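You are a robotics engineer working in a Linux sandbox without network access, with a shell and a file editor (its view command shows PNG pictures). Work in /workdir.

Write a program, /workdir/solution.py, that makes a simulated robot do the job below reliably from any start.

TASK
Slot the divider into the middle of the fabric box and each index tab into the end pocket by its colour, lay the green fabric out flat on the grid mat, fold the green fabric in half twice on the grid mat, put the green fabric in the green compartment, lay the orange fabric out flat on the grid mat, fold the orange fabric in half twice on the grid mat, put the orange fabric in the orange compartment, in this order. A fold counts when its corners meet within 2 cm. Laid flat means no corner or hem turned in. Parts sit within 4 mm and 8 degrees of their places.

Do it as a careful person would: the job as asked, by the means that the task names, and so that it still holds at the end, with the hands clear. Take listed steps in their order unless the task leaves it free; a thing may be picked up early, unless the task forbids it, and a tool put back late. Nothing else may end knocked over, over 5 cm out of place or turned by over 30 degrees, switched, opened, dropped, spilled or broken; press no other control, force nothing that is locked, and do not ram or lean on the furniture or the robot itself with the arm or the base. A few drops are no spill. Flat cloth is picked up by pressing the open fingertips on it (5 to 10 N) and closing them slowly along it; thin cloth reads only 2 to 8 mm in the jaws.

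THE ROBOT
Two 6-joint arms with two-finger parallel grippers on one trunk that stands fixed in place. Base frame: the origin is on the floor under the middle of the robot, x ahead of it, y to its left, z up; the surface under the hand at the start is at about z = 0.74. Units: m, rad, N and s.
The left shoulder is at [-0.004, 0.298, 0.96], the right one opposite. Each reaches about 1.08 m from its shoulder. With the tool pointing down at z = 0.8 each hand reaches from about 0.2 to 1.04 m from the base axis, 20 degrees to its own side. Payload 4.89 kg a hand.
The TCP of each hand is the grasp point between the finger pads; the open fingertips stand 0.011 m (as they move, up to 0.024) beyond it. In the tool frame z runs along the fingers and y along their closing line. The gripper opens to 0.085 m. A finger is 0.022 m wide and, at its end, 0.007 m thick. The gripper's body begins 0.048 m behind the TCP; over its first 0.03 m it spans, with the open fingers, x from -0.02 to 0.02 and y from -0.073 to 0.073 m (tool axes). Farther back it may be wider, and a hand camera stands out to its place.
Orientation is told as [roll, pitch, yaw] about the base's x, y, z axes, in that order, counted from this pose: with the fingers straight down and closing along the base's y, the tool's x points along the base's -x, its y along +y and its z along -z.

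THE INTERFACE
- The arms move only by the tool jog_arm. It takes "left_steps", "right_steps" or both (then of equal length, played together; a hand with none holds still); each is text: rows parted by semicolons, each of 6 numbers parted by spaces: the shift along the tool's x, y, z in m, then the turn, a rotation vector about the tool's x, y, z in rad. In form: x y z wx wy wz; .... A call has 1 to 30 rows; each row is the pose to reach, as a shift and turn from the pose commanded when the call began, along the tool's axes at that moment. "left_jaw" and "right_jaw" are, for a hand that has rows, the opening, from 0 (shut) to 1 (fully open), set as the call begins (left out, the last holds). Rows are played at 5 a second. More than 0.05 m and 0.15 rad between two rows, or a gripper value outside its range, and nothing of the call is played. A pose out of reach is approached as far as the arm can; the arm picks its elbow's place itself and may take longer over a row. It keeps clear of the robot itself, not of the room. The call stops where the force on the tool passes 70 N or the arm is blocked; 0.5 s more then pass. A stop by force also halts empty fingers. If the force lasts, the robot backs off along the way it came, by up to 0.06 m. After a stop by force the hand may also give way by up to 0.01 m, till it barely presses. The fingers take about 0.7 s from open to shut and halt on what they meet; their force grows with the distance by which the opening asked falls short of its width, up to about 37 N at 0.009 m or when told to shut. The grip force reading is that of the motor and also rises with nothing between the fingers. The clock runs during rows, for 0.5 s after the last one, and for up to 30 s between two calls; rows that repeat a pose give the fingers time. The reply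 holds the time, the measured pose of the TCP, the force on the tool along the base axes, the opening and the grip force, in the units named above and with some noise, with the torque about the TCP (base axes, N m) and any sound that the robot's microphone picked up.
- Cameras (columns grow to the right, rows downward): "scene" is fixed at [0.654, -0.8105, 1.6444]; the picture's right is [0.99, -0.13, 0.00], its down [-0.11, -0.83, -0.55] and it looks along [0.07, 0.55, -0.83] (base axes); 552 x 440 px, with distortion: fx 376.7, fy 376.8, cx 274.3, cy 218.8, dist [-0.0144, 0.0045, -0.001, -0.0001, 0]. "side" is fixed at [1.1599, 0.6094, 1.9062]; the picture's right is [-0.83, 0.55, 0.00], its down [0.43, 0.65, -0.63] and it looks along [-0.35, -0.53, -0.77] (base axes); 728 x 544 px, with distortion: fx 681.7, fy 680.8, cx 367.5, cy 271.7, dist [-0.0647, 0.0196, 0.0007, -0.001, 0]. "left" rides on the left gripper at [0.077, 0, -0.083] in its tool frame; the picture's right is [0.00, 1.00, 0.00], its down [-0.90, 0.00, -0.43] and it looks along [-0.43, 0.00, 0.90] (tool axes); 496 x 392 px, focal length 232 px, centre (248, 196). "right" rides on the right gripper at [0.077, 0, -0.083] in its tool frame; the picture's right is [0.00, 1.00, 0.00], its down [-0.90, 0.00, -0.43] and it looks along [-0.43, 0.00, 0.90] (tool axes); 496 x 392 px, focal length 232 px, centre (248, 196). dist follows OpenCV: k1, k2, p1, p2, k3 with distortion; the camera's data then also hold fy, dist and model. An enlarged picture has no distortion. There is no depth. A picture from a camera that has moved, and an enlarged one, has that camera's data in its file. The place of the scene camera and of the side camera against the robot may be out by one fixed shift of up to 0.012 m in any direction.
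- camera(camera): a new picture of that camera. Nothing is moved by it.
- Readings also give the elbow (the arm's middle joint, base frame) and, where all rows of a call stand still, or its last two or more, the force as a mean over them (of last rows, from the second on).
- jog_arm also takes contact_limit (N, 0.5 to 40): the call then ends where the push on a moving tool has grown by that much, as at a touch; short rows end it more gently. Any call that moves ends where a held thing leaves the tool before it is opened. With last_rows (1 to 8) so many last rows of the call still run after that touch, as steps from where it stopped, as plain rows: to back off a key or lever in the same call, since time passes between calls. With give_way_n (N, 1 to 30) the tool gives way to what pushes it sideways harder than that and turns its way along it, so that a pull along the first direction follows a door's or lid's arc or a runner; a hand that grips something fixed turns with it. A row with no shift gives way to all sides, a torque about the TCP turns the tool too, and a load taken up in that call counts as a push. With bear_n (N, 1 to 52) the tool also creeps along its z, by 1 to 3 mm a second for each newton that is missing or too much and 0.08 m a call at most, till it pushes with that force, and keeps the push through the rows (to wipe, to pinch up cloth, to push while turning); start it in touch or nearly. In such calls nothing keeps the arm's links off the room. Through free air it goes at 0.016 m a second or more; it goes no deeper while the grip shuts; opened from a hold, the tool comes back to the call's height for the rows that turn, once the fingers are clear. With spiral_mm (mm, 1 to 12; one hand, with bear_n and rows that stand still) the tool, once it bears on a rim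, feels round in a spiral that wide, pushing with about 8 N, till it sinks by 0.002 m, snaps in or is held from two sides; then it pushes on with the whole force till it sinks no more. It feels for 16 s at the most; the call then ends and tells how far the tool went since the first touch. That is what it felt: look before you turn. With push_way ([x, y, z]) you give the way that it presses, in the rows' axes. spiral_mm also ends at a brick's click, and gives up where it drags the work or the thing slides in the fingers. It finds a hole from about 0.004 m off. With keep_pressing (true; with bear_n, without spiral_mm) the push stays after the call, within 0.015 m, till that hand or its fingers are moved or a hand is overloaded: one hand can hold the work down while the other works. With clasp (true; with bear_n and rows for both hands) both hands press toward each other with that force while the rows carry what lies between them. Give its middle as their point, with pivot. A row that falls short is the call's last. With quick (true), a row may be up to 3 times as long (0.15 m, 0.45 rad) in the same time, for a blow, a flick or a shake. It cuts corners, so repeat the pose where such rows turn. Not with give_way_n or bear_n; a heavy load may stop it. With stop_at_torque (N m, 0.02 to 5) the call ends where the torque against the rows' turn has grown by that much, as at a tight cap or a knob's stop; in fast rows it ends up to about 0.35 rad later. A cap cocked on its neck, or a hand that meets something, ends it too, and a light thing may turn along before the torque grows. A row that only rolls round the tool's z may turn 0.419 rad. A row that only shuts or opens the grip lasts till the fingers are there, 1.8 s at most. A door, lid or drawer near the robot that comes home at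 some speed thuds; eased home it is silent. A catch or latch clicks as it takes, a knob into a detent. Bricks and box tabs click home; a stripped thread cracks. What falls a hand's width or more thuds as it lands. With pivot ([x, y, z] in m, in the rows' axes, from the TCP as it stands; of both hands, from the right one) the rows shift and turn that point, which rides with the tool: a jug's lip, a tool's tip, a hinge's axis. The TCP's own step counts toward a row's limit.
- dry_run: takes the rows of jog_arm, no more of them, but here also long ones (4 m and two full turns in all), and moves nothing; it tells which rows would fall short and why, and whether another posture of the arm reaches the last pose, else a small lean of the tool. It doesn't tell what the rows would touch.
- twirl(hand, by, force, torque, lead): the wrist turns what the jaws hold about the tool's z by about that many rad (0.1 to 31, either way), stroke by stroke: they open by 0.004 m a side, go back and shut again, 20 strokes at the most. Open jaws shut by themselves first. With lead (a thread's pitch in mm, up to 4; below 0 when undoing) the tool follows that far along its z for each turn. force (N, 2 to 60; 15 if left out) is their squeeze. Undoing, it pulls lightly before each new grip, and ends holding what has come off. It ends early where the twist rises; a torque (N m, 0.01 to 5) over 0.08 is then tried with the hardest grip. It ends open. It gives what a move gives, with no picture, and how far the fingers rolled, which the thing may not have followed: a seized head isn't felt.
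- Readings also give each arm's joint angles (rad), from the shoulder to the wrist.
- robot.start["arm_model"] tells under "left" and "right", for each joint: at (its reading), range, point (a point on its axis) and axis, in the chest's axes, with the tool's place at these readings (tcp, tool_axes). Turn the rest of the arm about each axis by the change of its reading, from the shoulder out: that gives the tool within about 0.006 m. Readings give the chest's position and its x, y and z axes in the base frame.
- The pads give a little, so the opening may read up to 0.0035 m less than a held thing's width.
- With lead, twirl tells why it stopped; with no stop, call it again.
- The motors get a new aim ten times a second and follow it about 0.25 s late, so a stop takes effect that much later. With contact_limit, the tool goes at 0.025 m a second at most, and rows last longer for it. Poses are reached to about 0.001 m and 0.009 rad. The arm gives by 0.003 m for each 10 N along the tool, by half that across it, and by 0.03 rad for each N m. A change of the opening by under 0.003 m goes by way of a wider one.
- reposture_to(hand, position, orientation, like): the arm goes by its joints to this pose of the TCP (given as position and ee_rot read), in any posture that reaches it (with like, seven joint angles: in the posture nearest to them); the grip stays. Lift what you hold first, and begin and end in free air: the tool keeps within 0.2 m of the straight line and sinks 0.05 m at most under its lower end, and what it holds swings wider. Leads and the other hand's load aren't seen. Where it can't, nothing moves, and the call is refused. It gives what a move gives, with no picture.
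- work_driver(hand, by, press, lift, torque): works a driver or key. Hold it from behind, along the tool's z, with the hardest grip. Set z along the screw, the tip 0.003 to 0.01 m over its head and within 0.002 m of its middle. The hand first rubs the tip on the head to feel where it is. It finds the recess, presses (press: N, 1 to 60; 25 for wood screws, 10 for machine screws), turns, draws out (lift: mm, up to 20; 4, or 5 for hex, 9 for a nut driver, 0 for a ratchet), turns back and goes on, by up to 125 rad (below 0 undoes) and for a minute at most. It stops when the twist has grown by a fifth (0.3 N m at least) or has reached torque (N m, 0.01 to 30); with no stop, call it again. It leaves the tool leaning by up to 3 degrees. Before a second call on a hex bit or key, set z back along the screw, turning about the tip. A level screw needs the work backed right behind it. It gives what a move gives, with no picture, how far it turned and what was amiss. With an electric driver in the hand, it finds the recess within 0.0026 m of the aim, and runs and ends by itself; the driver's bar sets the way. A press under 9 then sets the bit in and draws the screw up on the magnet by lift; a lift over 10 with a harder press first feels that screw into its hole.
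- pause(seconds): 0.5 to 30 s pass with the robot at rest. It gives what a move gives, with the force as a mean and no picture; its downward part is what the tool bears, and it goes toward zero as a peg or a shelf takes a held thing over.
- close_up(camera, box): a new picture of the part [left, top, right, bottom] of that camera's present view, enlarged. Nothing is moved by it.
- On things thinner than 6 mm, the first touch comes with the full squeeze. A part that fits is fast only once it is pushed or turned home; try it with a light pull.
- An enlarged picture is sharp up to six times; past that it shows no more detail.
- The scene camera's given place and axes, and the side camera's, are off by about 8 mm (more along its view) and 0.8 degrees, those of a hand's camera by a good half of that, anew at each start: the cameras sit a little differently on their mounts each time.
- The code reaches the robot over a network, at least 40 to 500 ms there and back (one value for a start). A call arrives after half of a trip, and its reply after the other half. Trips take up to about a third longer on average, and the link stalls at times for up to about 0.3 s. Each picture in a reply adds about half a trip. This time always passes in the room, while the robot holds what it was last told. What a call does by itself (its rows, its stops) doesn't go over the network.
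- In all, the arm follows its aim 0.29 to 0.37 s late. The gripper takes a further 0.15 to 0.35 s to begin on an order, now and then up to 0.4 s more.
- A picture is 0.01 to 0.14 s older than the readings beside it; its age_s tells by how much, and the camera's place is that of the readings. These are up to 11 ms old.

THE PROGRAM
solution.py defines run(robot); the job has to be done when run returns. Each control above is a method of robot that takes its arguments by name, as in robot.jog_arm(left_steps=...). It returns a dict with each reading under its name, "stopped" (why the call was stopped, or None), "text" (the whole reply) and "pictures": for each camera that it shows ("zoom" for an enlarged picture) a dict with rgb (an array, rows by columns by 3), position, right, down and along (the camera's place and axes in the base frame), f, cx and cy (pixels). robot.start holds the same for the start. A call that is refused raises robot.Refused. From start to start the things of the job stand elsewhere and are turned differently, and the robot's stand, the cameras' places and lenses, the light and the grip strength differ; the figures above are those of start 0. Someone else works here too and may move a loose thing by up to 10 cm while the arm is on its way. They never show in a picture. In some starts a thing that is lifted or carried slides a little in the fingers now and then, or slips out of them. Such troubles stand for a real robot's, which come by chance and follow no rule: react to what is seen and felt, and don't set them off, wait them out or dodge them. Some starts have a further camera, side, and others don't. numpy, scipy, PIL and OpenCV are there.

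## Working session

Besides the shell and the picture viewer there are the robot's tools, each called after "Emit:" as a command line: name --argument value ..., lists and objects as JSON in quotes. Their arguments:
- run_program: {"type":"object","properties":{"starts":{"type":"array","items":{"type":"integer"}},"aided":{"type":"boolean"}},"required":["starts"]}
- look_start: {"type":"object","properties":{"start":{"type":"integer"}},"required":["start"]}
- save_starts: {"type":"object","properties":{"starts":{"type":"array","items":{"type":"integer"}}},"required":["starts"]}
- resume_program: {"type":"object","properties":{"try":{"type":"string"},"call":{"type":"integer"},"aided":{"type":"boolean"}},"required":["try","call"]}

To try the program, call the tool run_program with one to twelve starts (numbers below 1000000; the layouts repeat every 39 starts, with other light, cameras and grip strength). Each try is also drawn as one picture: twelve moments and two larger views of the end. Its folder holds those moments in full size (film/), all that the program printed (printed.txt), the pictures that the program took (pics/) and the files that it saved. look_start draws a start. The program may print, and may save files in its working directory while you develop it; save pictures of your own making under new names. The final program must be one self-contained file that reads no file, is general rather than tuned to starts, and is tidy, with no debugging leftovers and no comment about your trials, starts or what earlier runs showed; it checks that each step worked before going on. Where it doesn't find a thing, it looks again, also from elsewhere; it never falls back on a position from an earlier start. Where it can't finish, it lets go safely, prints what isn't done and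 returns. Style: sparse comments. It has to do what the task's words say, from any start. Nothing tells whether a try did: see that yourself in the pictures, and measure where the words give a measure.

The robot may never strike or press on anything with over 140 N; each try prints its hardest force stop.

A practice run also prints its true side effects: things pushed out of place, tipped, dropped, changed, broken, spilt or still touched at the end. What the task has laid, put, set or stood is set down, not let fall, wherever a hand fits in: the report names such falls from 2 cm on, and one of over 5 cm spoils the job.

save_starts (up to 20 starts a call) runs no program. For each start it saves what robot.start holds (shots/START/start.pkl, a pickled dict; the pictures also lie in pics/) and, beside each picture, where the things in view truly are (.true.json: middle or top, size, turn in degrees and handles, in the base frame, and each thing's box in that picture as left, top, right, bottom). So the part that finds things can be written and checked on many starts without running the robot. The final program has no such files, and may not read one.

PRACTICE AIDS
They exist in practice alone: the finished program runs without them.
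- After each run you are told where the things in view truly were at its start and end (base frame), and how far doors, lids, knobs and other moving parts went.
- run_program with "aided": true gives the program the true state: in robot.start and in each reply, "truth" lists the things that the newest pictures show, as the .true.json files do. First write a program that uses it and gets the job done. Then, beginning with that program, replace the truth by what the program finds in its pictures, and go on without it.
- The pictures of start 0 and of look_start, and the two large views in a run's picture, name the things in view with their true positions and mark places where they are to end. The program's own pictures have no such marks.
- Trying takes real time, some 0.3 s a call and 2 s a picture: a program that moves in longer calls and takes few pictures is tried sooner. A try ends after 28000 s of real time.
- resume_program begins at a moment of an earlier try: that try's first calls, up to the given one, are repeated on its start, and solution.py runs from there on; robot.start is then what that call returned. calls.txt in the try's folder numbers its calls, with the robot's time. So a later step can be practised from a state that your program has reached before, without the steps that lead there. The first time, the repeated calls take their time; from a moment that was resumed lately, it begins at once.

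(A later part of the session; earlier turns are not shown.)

View /workdir/view/a.png

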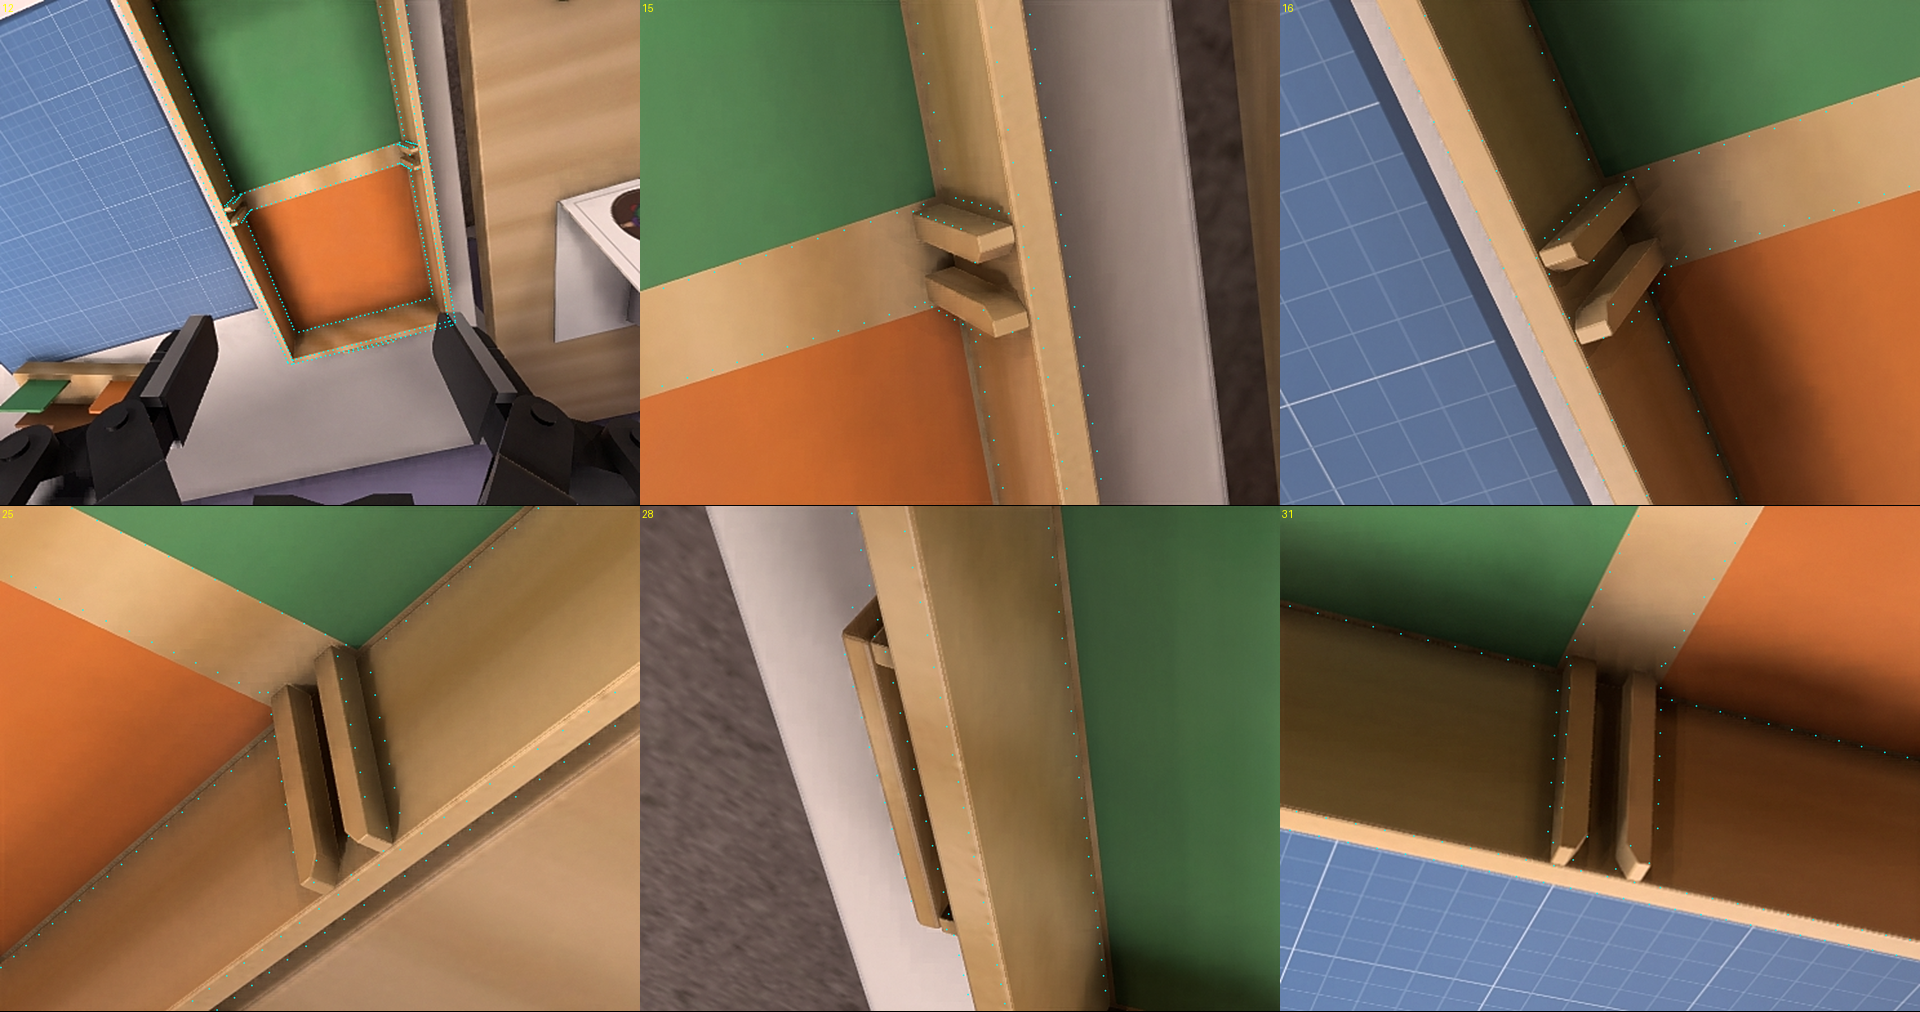

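```bash
cd /workdir; ls; wc -l src/*.py body*.py; cat src/00_core.py
```

```text
__pycache__
base.py
body.py
body_cloth19.py
mk.sh
old_chain.py
old_chain2.py
old_cloth13.py
old_cloth16.py
old_cloth17.py
old_cloth19.py
old_fabric11.py
old_fabric12.py
old_fabric13.py
old_fabric14.py
old_fabric15.py
old_fabric16.py
old_fabric17.py
old_fabric18.py
old_fabric19.py
pics
runs
shots
solution.py
src
start0
tools
view
  272 src/00_core.py
  296 src/10_vision.py
   61 src/20_solids.py
  244 src/30_cloth.py
  440 src/40_fabric.py
   23 src/dev.py
   59 src/dev2.py
   78 body.py
   33 body_cloth19.py
 1506 total
"""Fits the divider and index tabs into the fabric box, then spreads, folds and stows both fabrics."""
import collections
import copy
import itertools

import cv2
import numpy as np
from scipy import ndimage
from scipy.optimize import least_squares
from scipy.spatial.transform import Rotation

HANDS = ('left', 'right')
UP = np.array([0.0, 0.0, 1.0])
TOOL_DOWN = np.diag([-1.0, 1.0, -1.0])
FULL_OPEN = 0.085


class Trouble(Exception):
    """A step that did not work."""


# ---------------------------------------------------------------- geometry

def unit(v):
    v = np.asarray(v, float)
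    return v / max(np.linalg.norm(v), 1e-12)


def norm(v):
    return float(np.linalg.norm(v))


def turn(v):
    return cv2.Rodrigues(np.array(v, float))[0]


def rotvec(R):
    return Rotation.from_matrix(R).as_rotvec()


def heading(angle):
    return np.array([np.cos(angle), np.sin(angle), 0.0])


def bearing(v):
    return float(np.arctan2(v[1], v[0]))


def wrap(angle, period=2 * np.pi):
    return (angle + period / 2) % period - period / 2


def at_height(p, z):
    return np.array([p[0], p[1], z])


def level(v):
    return unit(at_height(v, 0.0))


def tool_frame(fingers, closing):
    z = unit(fingers)
    y = unit(np.asarray(closing, float) - z * np.dot(closing, z))
    return np.column_stack([np.cross(y, z), y, z])


def leaning(closing, lean=0.0):
    """Fingers down and closing along a level line, leant about it away from the camera's side."""
    return tool_frame(-UP, closing) @ turn([0.0, -lean, 0.0])


def flipped(R):
    return R @ np.diag([-1.0, -1.0, 1.0])


def eased(n):
    s = np.arange(1, n + 1) / n
    return s * s * (3 - 2 * s)


class Arm:
    """Kinematics of one arm, from the model in the start's readings."""
    JOINTS = [0, 1, 3, 4, 5, 6]
    LINKS = [0.075, 0.075, 0.065, 0.058, 0.05]
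    HAND = np.array([[0, 0, 0.008, 0.016], [0, -0.028, -0.028, 0.018], [0, 0.028, -0.028, 0.018], [0, -0.048, -0.06, 0.023],
                     [0, 0.048, -0.06, 0.023], [0, 0, -0.085, 0.043], [0.077, 0, -0.088, 0.028], [-0.042, 0, -0.075, 0.024]])

    def __init__(self, model, chest, axes):
        axes = np.array(axes, float)
        self.at = np.array(model['at'])[self.JOINTS]
        self.limits = np.array(model['range'])[self.JOINTS]
        self.points = np.array(model['point'])[self.JOINTS] @ axes + chest
        self.axes = np.array([unit(a) for a in np.array(model['axis'])[self.JOINTS] @ axes])
        self.tcp = np.array(model['tcp']) @ axes + chest
        self.R = (np.array(model['tool_axes']) @ axes).T
        self.base = self.points[0]
        self.hand_length = np.dot(self.tcp - self.points[4], self.R[:, 2])
        self.wrist = self.tcp - self.hand_length * self.R[:, 2]
        self.normal = self.axes[1]
        self.in_plane = UP + 1j * np.cross(self.normal, UP)
        self.senses = np.sign(np.r_[self.axes[0] @ UP, self.axes[1:4] @ self.normal, 1, 1])
        self.wrist_side = np.sign(np.cross(self.R[:, 2], self.normal) @ self.axes[4])
        self.sixth_by_fifth = np.cross(self.axes[4], self.axes[5])

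    def forward(self, q):
        R, t, points, axes = np.eye(3), np.zeros(3), [], []
        for point, axis, change in zip(self.points, self.axes, q - self.at):
            points.append(R @ point + t)
            axes.append(R @ axis)
            Q = cv2.Rodrigues(axes[-1] * change)[0]
            R, t = Q @ R, Q @ (t - points[-1]) + points[-1]
        return R @ self.tcp + t, R @ self.R, np.array(points), np.array(axes)

    def solve(self, p, R, spare=0.1, any_roll=False):
        """Joint angles for a pose in the arm's first posture, or None if a joint would be near its end."""
        wrist = p - self.hand_length * R[:, 2] - self.base
        offset = (self.wrist - self.base) @ self.normal / np.hypot(*wrist[:2])
        swing = bearing(wrist) + np.arccos(np.clip(offset, -1, 1)) - bearing(self.normal)
        back = turn(-swing * UP)
        pitch = np.angle(-1j * self.wrist_side * (back @ R[:, 2] @ self.in_plane) / (self.axes[4] @ self.in_plane))
        shoulder, upper, fore = np.diff(self.points[:4], axis=0) @ self.in_plane
        target = back @ wrist @ self.in_plane - shoulder + (self.points[3] - self.wrist) @ self.in_plane * np.exp(1j * pitch)
        cosine = (abs(target) ** 2 - abs(upper) ** 2 - abs(fore) ** 2) / abs(2 * upper * fore)
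        if abs(cosine) > 1:
            return None
        elbow = np.copysign(np.arccos(cosine), np.angle(fore / upper)) - np.angle(fore / upper)
        lift = np.angle(target / (upper + fore * np.exp(1j * elbow)))
        rest = turn(-pitch * self.normal) @ back @ R @ self.R.T
        fifth, sixth = rest @ self.axes[5], self.axes[4] @ rest
        changes = [swing, lift, elbow, pitch - lift - elbow, np.arctan2(fifth @ self.sixth_by_fifth, fifth @ self.axes[5]),
                   np.arctan2(sixth @ self.sixth_by_fifth, sixth @ self.axes[4])]
        middle = self.limits.mean(1)
        q = middle + wrap(self.at + self.senses * changes - middle)
        room = self.limits[:, 1] - middle - np.abs(q - middle)
        return q if room[:5 if any_roll else 6].min() > spare and room[2] > 2 * spare else None

    def outward(self, p):
        return level(p - self.base)

    def balls(self, p, R):
        """The forearm, wrist and hand at a pose as rows of centre and radius; None if out of reach."""
        q = self.solve(p, R)
        if q is None:
            return None
        joints = np.column_stack([np.vstack([self.forward(q)[2][2:5], p - np.outer([self.hand_length, 0.13], R[:, 2])]), self.LINKS])
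        links = [np.linspace(a, b, 2 + int(norm(b - a) / 0.04)) for a, b in zip(joints, joints[1:])]
        return np.vstack(links + [np.column_stack([p + self.HAND[:, :3] @ R.T, self.HAND[:, 3]])])


# ---------------------------------------------------------------- motion

class Body:
    """The robot's readings and moves, in the base frame."""

    def __init__(self, robot):
        self.robot = robot
        self.now = start = robot.start
        self.jaws = {hand: FULL_OPEN for hand in HANDS}
        self.arms = {h: Arm(start['arm_model'][h], start['chest position'], start['chest axes']) for h in HANDS}

    def pose(self, hand):
        R = Rotation.from_euler('xyz', self.now[hand + '_ee_rot']).as_matrix() @ TOOL_DOWN
        return np.array(self.now[hand + '_position']), R

    def joints(self, hand):
        return np.array(self.now[hand + '_joint angles'])[Arm.JOINTS]

    def width(self, hand):
        return self.now[hand + '_gripper_width']

    def force(self, hand):
        return np.array(self.now[hand + '_wrist_force'])

    def wait(self, seconds):
        self.now = self.robot.pause(seconds=seconds)

    def play(self, paths, jaws=None, **options):
        """Plays a list of poses for each hand; returns why it was stopped, if it was."""
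        first, length = 0, max(len(path) for path in paths.values())
        paths = {hand: path + path[-1:] * (length - len(path)) for hand, path in paths.items()}
        while first < length:
            for hand, path in paths.items():
                p0, R0 = self.pose(hand)
                rows = [np.r_[R0.T @ (p - p0), rotvec(R0.T @ R)] for p, R in path[first:first + 30]]
                options[hand + '_steps'] = ';'.join(' '.join('%.5f' % v for v in row) for row in rows)
                if jaws and hand in jaws:
                    self.jaws[hand] = jaws[hand]
                    options[hand + '_jaw'] = float(np.clip(jaws[hand] / FULL_OPEN, 0, 1))
            self.now = self.robot.jog_arm(**options)
            stopped = self.now['stopped']
            if stopped and 'left the tool' in stopped and all(self.jaws[hand] for hand in paths):
                first += max(1, int(np.argmin([sum(norm(path[i][0] - self.pose(hand)[0]) for hand, path in paths.items())
                                               for i in range(first, min(first + 30, length))])))
            elif stopped:
                return stopped
            else:
                first += 30
        return None

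    def leg(self, hand, start, goal):
        """A straight line between poses, as a function of 0..1; a large turn goes the wrist's way."""
        (p0, R0), (p, R), arm = start, goal, self.arms[hand]
        w = rotvec(R0.T @ R)
        first, last = (arm.solve(p0, R0, spare=-0.1), arm.solve(p, R)) if norm(w) > 0.5 else (None, None)
        if first is None or last is None:
            return lambda s: (p0 + s * (p - p0), R0 @ turn(s * w))
        return lambda s: (p0 + s * (p - p0), arm.forward(first + s * (last - first))[1])

    def line(self, hand, start, goal, rows):
        leg = self.leg(hand, start, goal)
        return [leg(s) for s in np.arange(1, rows + 1) / rows]

    def sweep(self, routes, speed=0.22, jaws=None, ease=False, **options):
        """Takes each hand through its list of poses, in step with the other."""
        legs, lengths = [], []
        here = {hand: self.pose(hand) for hand in routes}
        for i in range(max(len(route) for route in routes.values())):
            goals = {hand: route[min(i, len(route) - 1)] for hand, route in routes.items()}
            legs.append({hand: self.leg(hand, here[hand], goals[hand]) for hand in routes})
            here, rows = goals, 0.01
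            for leg in legs[-1].values():
                poses = [leg(s) for s in np.linspace(0, 1, 7)]
                for (p, R), (q, Q) in zip(poses, poses[1:]):
                    rows = max(rows, 6 * norm(q - p) / (0.2 * speed), 6 * norm(rotvec(R.T @ Q)) / 0.135)
            lengths.append(rows if ease else np.ceil(rows))
        ends = np.r_[0, np.cumsum(lengths)]
        times = ends[-1] * eased(int(np.ceil(1.5 * ends[-1]))) if ease else np.arange(1, ends[-1] + 1)
        index = np.clip(np.searchsorted(ends, times) - 1, 0, len(legs) - 1)
        paths = {hand: [legs[i][hand]((t - ends[i]) / lengths[i]) for i, t in zip(index, times)] for hand in routes}
        return self.play(paths, jaws, **options)

    def move(self, hand, p, R=None, speed=0.22, jaw=None, **options):
        goal = np.asarray(p, float), self.pose(hand)[1] if R is None else R
        return self.sweep({hand: [goal]}, speed, None if jaw is None else {hand: jaw}, **options)

    def travel(self, goals, jaws=None):
        """Takes the hands through free air, by the way that best keeps the arms apart."""
        here = {hand: self.pose(hand) for hand in HANDS}
        there = {**here, **goals}
        apart = lambda poses: {h: (p + 0.04 * UP - 0.09 * self.arms[h].outward(p), R) if h in goals else (p, R)
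                               for h, (p, R) in poses.items()}
        enough, best = min(0.04, self.room(here) - 0.003, self.room(there) - 0.003), (-np.inf, None)
        for way in ([there], [apart(here), there], [apart(there), there], [apart(here), apart(there), there]):
            legs = [{hand: self.leg(hand, a[hand], b[hand]) for hand in HANDS} for a, b in zip([here] + way, way)]
            room = min(self.room({hand: leg[hand](s) for hand in HANDS}) for leg in legs for s in (0.2, 0.4, 0.6, 0.8))
            best = max(best, (room, way), key=lambda option: option[0])
            if room >= enough:
                break
        stopped = self.sweep({hand: [poses[hand] for poses in best[1]] for hand in goals}, jaws=jaws)
        if stopped or not all(self.is_at(hand, *goal) for hand, goal in goals.items()):
            raise Trouble(stopped or 'an arm fell short')

    def is_at(self, hand, p, R):
        q, Q = self.pose(hand)
        return norm(q - p) < 0.012 and norm(rotvec(R.T @ Q)) < 0.06

    def stay(self, hands, rows=3, jaw=None, **options):
        jaws = None if jaw is None else {h: jaw for h in hands}
        return self.play({h: [self.pose(h)] * rows for h in hands}, jaws, **options)

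    def nearest_flip(self, hand, p, R):
        """Of the two equal grips, the one in reach that needs the least turning of the wrist."""
        options = [(Q, self.arms[hand].solve(p, Q)) for Q in (R, flipped(R))]
        options = [(abs(q[5] - self.joints(hand)[5]) + abs(q[5]), i, Q) for i, (Q, q) in enumerate(options) if q is not None]
        return min(options)[2] if options else None

    def room(self, poses):
        """The gap between the arms with both hands at these poses; negative if one is out of reach."""
        left, right = (self.arms[hand].balls(*poses[hand]) for hand in HANDS)
        if left is None or right is None:
            return -1.0
        return float((np.linalg.norm(left[:, None, :3] - right[:, :3], axis=2) - left[:, 3:] - right[:, 3]).min())
```

```bash
cd /workdir; cat src/10_vision.py src/20_solids.py
```

```text
# ---------------------------------------------------------------- pictures

class View:
    """A picture with its camera's place; R's columns are the picture's right, down and along."""

    def __init__(self, picture, white=None):
        self.rgb = picture['rgb']
        self.p = np.array(picture['position'], float)
        self.R = Rotation.from_matrix(np.column_stack([picture[k] for k in ('right', 'down', 'along')])).as_matrix()
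        self.f = np.array([picture['f'], picture.get('fy') or picture['f']], float)
        self.centre = np.array([picture['cx'], picture['cy']], float) - 0.5
        self.dist = np.zeros(5) if picture.get('dist') is None else np.array(picture['dist'], float)
        self.size = np.array(self.rgb.shape[1::-1])
        self.white = np.ones(3) if white is None else white

    def project(self, points):
        d = (np.asarray(points, float) - self.p) @ self.R
        xy = d[..., :2] / np.maximum(d[..., 2:], 1e-3)
        if self.dist.any():
            r2 = np.minimum((xy ** 2).sum(-1, keepdims=True), 1.5)
            xy = xy * (1 + self.dist[0] * r2 + self.dist[1] * r2 ** 2)
        return xy * self.f + self.centre

    def rays(self, pixels):
        xy = (np.asarray(pixels, float) - self.centre) / self.f
        r2 = (xy ** 2).sum(-1, keepdims=True)
        xy = xy / (1 + self.dist[0] * r2 + self.dist[1] * r2 ** 2)
        d = np.concatenate([xy, np.ones_like(r2)], -1) @ self.R.T
        return d / np.linalg.norm(d, axis=-1, keepdims=True)

    def on_plane(self, pixels, z):
        d = self.rays(pixels)
        return self.p + d * (z - self.p[2]) / np.minimum(d[..., 2:], -1e-3)

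    def inside(self, pixels, margin=0):
        return ((pixels >= margin) & (pixels <= self.size - 1 - margin)).all(-1)

    def scale(self, point):
        """Pixels per metre at a point."""
        return self.f[0] / max((point - self.p) @ self.R[:, 2], 0.02)

    def tones(self, blur=0.8):
        """Log ratios red/green and blue/green after white balance, and the brightness."""
        rgb = cv2.GaussianBlur(self.rgb.astype(np.float32), (0, 0), blur) / self.white.astype(np.float32)
        log = np.log(rgb + 4)
        return log[..., 0] - log[..., 1], log[..., 2] - log[..., 1], rgb.mean(-1)


def sample(image, pixels, order=1):
    return ndimage.map_coordinates(image, [pixels[..., 1], pixels[..., 0]], order=order, mode='nearest')


def disc(radius):
    return cv2.getStructuringElement(cv2.MORPH_ELLIPSE, (2 * max(int(round(radius)), 1) + 1,) * 2)


def morph(mask, operation, radius):
    return cv2.morphologyEx(mask.astype(np.uint8), operation, disc(radius)) > 0


def blobs(mask, least=1):
    """The connected patches of a mask, largest first."""
    n, labels, stats, _ = cv2.connectedComponentsWithStats(mask.astype(np.uint8))
    order = 1 + np.argsort(-stats[1:, cv2.CC_STAT_AREA])
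    return [labels == i for i in order[:12] if stats[i, cv2.CC_STAT_AREA] >= least]


def outline(mask):
    contours = cv2.findContours(mask.astype(np.uint8), cv2.RETR_EXTERNAL, cv2.CHAIN_APPROX_NONE)[0]
    return max(contours, key=len)[:, 0].astype(float)


class Chart:
    """A level map of part of the table, with its first axis along the columns."""

    def __init__(self, centre, half, step, angle=0.0):
        self.step, self.axes = step, np.array([heading(angle), heading(angle + np.pi / 2)])
        self.origin = centre - np.asarray(half) @ self.axes
        columns, rows = (int(2 * h / step) + 1 for h in half)
        self.points = self.place(np.stack(np.meshgrid(np.arange(columns), np.arange(rows)), -1))

    def place(self, cells):
        return self.origin + np.asarray(cells, float) * self.step @ self.axes

    def cell(self, points):
        return (points - self.origin) @ self.axes.T / self.step

    def draw(self, view, image):
        """The image as it lies on the map; zero where the view does not reach."""
        pixels = view.project(self.points).astype(np.float32)
        return cv2.remap(image.astype(np.float32), pixels, None, cv2.INTER_LINEAR)


def relief(views, chart, heights):
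    """The height over each cell of a chart at which the views agree best, and how much they still differ there."""
    size = chart.points.shape[1::-1]
    cells = np.float32([[0, 0], [size[0], 0], size, [0, size[1]]])
    inks, costs = [], []
    for view in views:
        mm = view.scale(chart.points.mean((0, 1))) / 1000
        ink = np.log(view.rgb[..., ::2].astype(np.float32) + 8)
        ink = cv2.GaussianBlur(ink, (0, 0), 0.7 * mm) - cv2.GaussianBlur(ink, (0, 0), 3 * mm)
        inks.append(ink / np.sqrt(cv2.GaussianBlur((ink ** 2).sum(-1), (0, 0), 4 * mm) + 0.0004)[..., None])
    for z in heights:
        maps = [cv2.getPerspectiveTransform(cells, np.float32(view.project(chart.place(cells) + z * UP))) for view in views]
        laid = [cv2.warpPerspective(ink, M, size, flags=cv2.INTER_LINEAR | cv2.WARP_INVERSE_MAP) for ink, M in zip(inks, maps)]
        spread = sum((a - b) ** 2 for a, b in itertools.combinations(laid, 2)) / len(laid) ** 2
        costs.append(cv2.GaussianBlur(spread[..., 0] + spread[..., 1], (0, 0), 0.0035 / chart.step))
    costs = np.array(costs)
    best = np.clip((costs + np.float32(np.abs(heights))[:, None, None]).argmin(0), 1, len(heights) - 2)
    below, cost, above = (np.take_along_axis(costs, best[None] + k, 0)[0] for k in (-1, 0, 1))
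    shift = np.clip(0.5 * (below - above) / np.maximum(below - 2 * cost + above, 1e-6), -1, 1)
    return heights[best] + shift * (heights[1] - heights[0]), cost


def find_edges(view, image, points, tangents, reach, signs=None):
    """Searches across projected edges for the steepest step; gives pixels, normals and steepness."""
    pixels = view.project(points)
    along = view.project(points + 1e-4 * tangents) - pixels
    along /= np.maximum(np.linalg.norm(along, axis=1, keepdims=True), 1e-9)
    normals = along[:, ::-1] * [1, -1]
    if signs is not None:
        normals *= np.sign(((view.project(points + 1e-4 * signs) - pixels) * normals).sum(1, keepdims=True) + 1e-12)
    offsets = np.arange(-np.ceil(reach) - 2, np.ceil(reach) + 2.1, 0.5)
    lines = pixels[:, None] + offsets[:, None] * normals[:, None]
    layers = image.reshape(image.shape[:2] + (-1,)).transpose(2, 0, 1)
    profile = np.array([sum(sample(layer, lines + k * along[:, None]) for k in (-2, 0, 2)) / 3 for layer in layers])
    slope = ndimage.gaussian_filter1d(profile, 2.0, axis=2, order=1, mode='nearest') * 2
    slope = np.linalg.norm(slope, axis=0) if signs is None else slope[0]
    best = 3 + (slope * (1 - 0.3 * (offsets / offsets[-1]) ** 2))[:, 3:-3].argmax(1)
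    before, peak, after = (slope[np.arange(len(best)), best + k] for k in (-1, 0, 1))
    shift = np.clip(0.5 * (before - after) / np.minimum(before - 2 * peak + after, -1e-9), -1, 1)
    found = pixels + (offsets[best] + 0.5 * shift)[:, None] * normals
    usable = view.inside(lines[:, 0], 2) & view.inside(lines[:, -1], 2) & (np.abs(shift) < 1)
    return found, normals, np.where(usable, peak, 0.0)


def rectangle(half_u, half_v, spacing):
    """Points round a rectangle, with the directions along and out of its sides."""
    points, tangents, normals = [], [], []
    for out, reach, span in (([1, 0, 0], half_u, half_v), ([0, 1, 0], half_v, half_u)):
        for out in (np.array(out, float), -np.array(out, float)):
            along = np.cross(UP, out)
            for s in np.arange(-span + spacing, span - spacing / 2, spacing):
                points.append(out * reach + along * s)
                tangents.append(along)
                normals.append(out)
    return np.array(points), np.array(tangents), np.array(normals)


class Frame:
    """Where a thing is and how it is turned."""

    def __init__(self, p, R):
        self.p, self.R = np.array(p, float), np.array(R, float)

    @classmethod
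    def flat(cls, p, angle):
        return cls(p, turn(angle * UP))

    def place(self, local):
        return self.p + np.asarray(local, float) @ self.R.T

    def local(self, points):
        return (np.asarray(points, float) - self.p) @ self.R

    def nudged(self, change):
        """Shifted and turned along its own axes."""
        return Frame(self.place(change[:3]), self.R @ turn(change[3:]))

    def holding(self, inner):
        return Frame(self.place(inner.p), self.R @ inner.R)

    def relative(self, other):
        return Frame(self.local(other.p), self.R.T @ other.R)

    def inverse(self):
        return Frame(-self.p @ self.R, self.R.T)


# ---------------------------------------------------------------- cameras and the mat

MAT = np.array([0.32, 0.35])
TABLE_GUESS = 0.74


def mat_blue(view):
    red, blue, bright = view.tones()
    return (blue - red > 0.25) & (blue > 0.08) & (bright > 35)


def spot_mat(views):
    """The grid mat's rough place, from the view that shows most of it."""
    chart = Chart(np.array([0.8, 0.0, TABLE_GUESS]), (0.55, 1.0), 0.004)
    best = (0.6, None)
    for view in views:
        for blob in blobs(morph(chart.draw(view, mat_blue(view)) > 0.5, cv2.MORPH_OPEN, 2), 2000):
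            corners = chart.place(cv2.boxPoints(cv2.minAreaRect(outline(blob).astype(np.float32))))
            sides = sorted([corners[1] - corners[0], corners[2] - corners[1]], key=norm)
            misfit = np.abs([norm(s) for s in sides] / MAT - 1).max()
            score = min(blob.sum() * chart.step ** 2 / MAT.prod(), 1) - 5 * misfit
            if score > best[0]:
                best = (score, Frame.flat(corners.mean(0), wrap(bearing(sides[0]), np.pi)))
    return best[1]


def table_white(view, mat):
    """A camera's colour cast, from the bare table just outside the mat."""
    pixels = view.project(mat.place(rectangle(*(MAT / 2 + 0.015), 0.005)[0]))
    pixels = pixels[view.inside(pixels, 2)].astype(int)
    rgb = cv2.blur(view.rgb, (3, 3))[pixels[:, 1], pixels[:, 0]] + 1.0
    tone = np.log(rgb / rgb[:, 1:2])
    pale = (np.abs(tone - [0.07, 0, -0.03]).max(1) < 0.25) & (rgb[:, 1] > 60) & (rgb.max(1) < 252)
    return np.exp(np.median(tone[pale], axis=0)) if pale.sum() > 10 else None


def calibrate(shots, mat):
    """Fits the mat's place and each hand camera's seat to the mat's edges in several views."""
    points, tangents, normals = rectangle(*(MAT / 2), 0.008)
    hands = sorted({hand for hand, _ in shots})
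    given = [Frame(view.p, view.R) for _, view in shots]
    spread = np.r_[[0.05, 0.05, 0.00003], 0.2, np.tile([0.006] * 3 + [0.012] * 3, len(hands))]

    def seat(x):
        seats = {hand: x[4 + 6 * i:10 + 6 * i] for i, hand in enumerate(hands)}
        for (hand, view), frame in zip(shots, given):
            moved = frame.nudged(seats[hand])
            view.p, view.R = moved.p, moved.R
        return mat.nudged(np.r_[x[:3], 0, 0, x[3]]), seats

    def misses(x):
        placed = seat(x)[0].place(points)
        return [((view.project(placed[keep]) - found) * across).sum(1) for (_, view), (keep, found, across) in zip(shots, edges)]

    x = np.zeros(len(spread))
    tones = [(view.tones(), np.sqrt(view.rgb[..., 0].astype(np.float32))) for _, view in shots]
    for reach in (24, 12, 6, 3, 2):
        now, edges = seat(x)[0], []
        for (_, view), ((red, blue, bright), image) in zip(shots, tones):
            found, across, steep = find_edges(view, image, now.place(points), tangents @ now.R.T, reach, normals @ now.R.T)
            inner, outer = found - 6 * across, found + 5 * across
            keep = (steep > 0.1) & (sample(blue - red, inner) > 0.2) & (np.abs(sample(blue - red, outer)) < 0.15)
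            edges.append((keep, found[keep], across[keep]))
        x = least_squares(lambda x: np.r_[np.concatenate(misses(x)), 0.7 * x / spread], x, x_scale=spread,
                          loss='soft_l1', f_scale=reach / 5, max_nfev=12).x
    fits = {hand: np.concatenate([m for m, (h, _) in zip(misses(x), shots) if h == hand]) for hand in hands}
    if any(len(m) < 150 or np.median(np.abs(m)) > 0.8 for m in fits.values()):
        raise Trouble('the hand cameras do not agree on the mat')
    return seat(x)


class Eyes:
    """Takes pictures and corrects them for colour cast and for the hand cameras' seats."""

    def __init__(self, body):
        self.body = body
        self.first = {name: View(picture) for name, picture in body.now['pictures'].items()}
        self.fixed = [name for name in self.first if name not in HANDS]
        self.white = {}
        self.seats = {hand: np.zeros(6) for hand in HANDS}
        self.mounts = {hand: Frame(*body.pose(hand)).relative(self.first[hand]) for hand in HANDS}

    def expected(self, camera, pose=None):
        """The view as the camera would give it, for aiming."""
        view = View.__new__(View)
        view.__dict__.update(self.first[camera].__dict__)
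        if camera in HANDS:
            frame = Frame(*(pose or self.body.pose(camera))).holding(self.mounts[camera]).nudged(self.seats[camera])
            view.p, view.R = frame.p, frame.R
        return view

    def look(self, camera, points=None, margin=0.02):
        """A new picture, enlarged to what lies round the given points."""
        view = self.expected(camera)
        box = None
        if points is not None:
            pixels, pad = view.project(points), margin * view.scale(np.mean(points, axis=0))
            low, high = pixels.min(0) - pad, pixels.max(0) + pad
            size = np.minimum(np.maximum(high - low, view.size / 6), view.size)
            corner = np.clip((low + high - size) / 2, 0, view.size - size)
            box = [int(v) for v in np.r_[corner, corner + size]] if (size < 0.9 * view.size).all() else None
        robot = self.body.robot
        reply = robot.camera(camera=camera) if box is None else robot.close_up(camera=camera, box=box)
        view = View(next(iter(reply['pictures'].values())), self.white.get(camera))
        if camera in HANDS:
            view.tool = Frame(view.p, view.R).holding(self.mounts[camera].inverse())
            frame = Frame(view.p, view.R).nudged(self.seats[camera])
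            view.p, view.R = frame.p, frame.R
        return view

    def aimed(self, hand, target, direction, distance, closing):
        """The tool's pose at which its camera sees a target from a distance, clear of the fingers."""
        R = tool_frame(direction, closing) @ turn([0.0, 0.2, 0.0])
        return target - unit(direction) * distance - R @ self.mounts[hand].p, R


# ---------------------------------------------------------------- seeing the box, the divider and the tabs

TONES = {'wood': (0.2, -0.4), 'green': (-0.55, -0.38), 'orange': (0.55, -0.72), 'brown': (0.44, -0.45)}
MATERIALS = list(TONES)


class Shape:
    """A thing made of blocks; each is a material, two opposite corners and how far its top is drawn in along x."""

    def __init__(self, blocks, spacing):
        self.materials = np.array([MATERIALS.index(block[0]) for block in blocks])
        self.corners, normals, points, tangents = [], [], [], []
        for _, a, b, taper in blocks:
            corners = np.array(list(itertools.product(*np.sort([a, b], axis=0).T)))
            corners[1::2, 0] += taper * np.array([1, 1, -1, -1])
            slope = taper / abs(b[2] - a[2])
            normals.append([[-1, 0, slope], [1, 0, slope], [0, -1, 0], [0, 1, 0], [0, 0, -1], [0, 0, 1]])
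            self.corners.append(corners)
            for start, end in ((corners[i], corners[i + k]) for i in range(8) for k in (1, 2, 4) if not i & k):
                length = norm(end - start)
                inset = min(length / 2, 0.005)
                for s in np.linspace(inset, length - inset, 1 + int((length - 2 * inset) / spacing)):
                    points.append(start + s * unit(end - start))
                    tangents.append(unit(end - start))
        self.corners, self.normals, self.points, self.tangents = map(np.array, (self.corners, normals, points, tangents))
        self.offsets = np.einsum('bfk,bck->bfc', self.normals, self.corners).max(2)
        self.corners = self.corners.reshape(-1, 3)

    def cast(self, origin, rays):
        """How far each ray goes till it meets the thing, and the material that it meets."""
        slopes = (rays @ self.normals.reshape(-1, 3).T).reshape((-1,) + self.offsets.shape) + 1e-12
        depths = (self.offsets - self.normals @ origin) / slopes
        enter, leave = np.where(slopes < 0, depths, 0.0).max(2), np.where(slopes > 0, depths, np.inf).min(2)
        enter[enter >= leave] = np.inf
        return enter.min(1), self.materials[enter.argmin(1)]


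def box_shape():
    blocks = [('wood', (-0.174, -0.09, 0.0), (0.174, 0.09, 0.0055), 0)]
    for k, colour in ((-1, 'green'), (1, 'orange')):
        blocks += [(colour, (0.009 * k, -0.084, 0.0), (0.168 * k, 0.084, 0.006), 0),
                   ('wood', (0.168 * k, -0.09, 0.0), (0.174 * k, 0.09, 0.05), 0),
                   ('wood', (-0.174, 0.084 * k, 0.0), (0.174, 0.09 * k, 0.05), 0),
                   ('wood', (0.174 * k, -0.03, 0.019), (0.1835 * k, 0.03, 0.043), 0),
                   ('wood', (-0.009, 0.076 * k, 0.0), (0.009, 0.084 * k, 0.048), 0)]
    return Shape(blocks, 0.005)


BOX = box_shape()
DIVIDER = Shape([('brown', (-0.082, -0.003, 0.0), (0.082, 0.003, 0.044), 0), ('brown', (-0.035, -0.003, 0.044), (0.035, 0.003, 0.066), 0.008)], 0.003)
TABS = {colour: Shape([(colour, (-0.025, -0.002, 0.0), (0.025, 0.002, 0.056), 0)], 0.002) for colour in ('green', 'orange')}


def seen_at(view, pixels, scene):
    """The depth and the material at each pixel for a list of (shape, frame); the material is -1 where none of them is."""
    rays = view.rays(pixels)
    depths, materials = np.array([shape.cast(frame.local(view.p), rays @ frame.R) for shape, frame in scene]).transpose(1, 0, 2)
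    nearest = depths.argmin(0), np.arange(len(rays))
    return depths[nearest], np.where(np.isfinite(depths[nearest]), materials[nearest], -1).astype(int)
```

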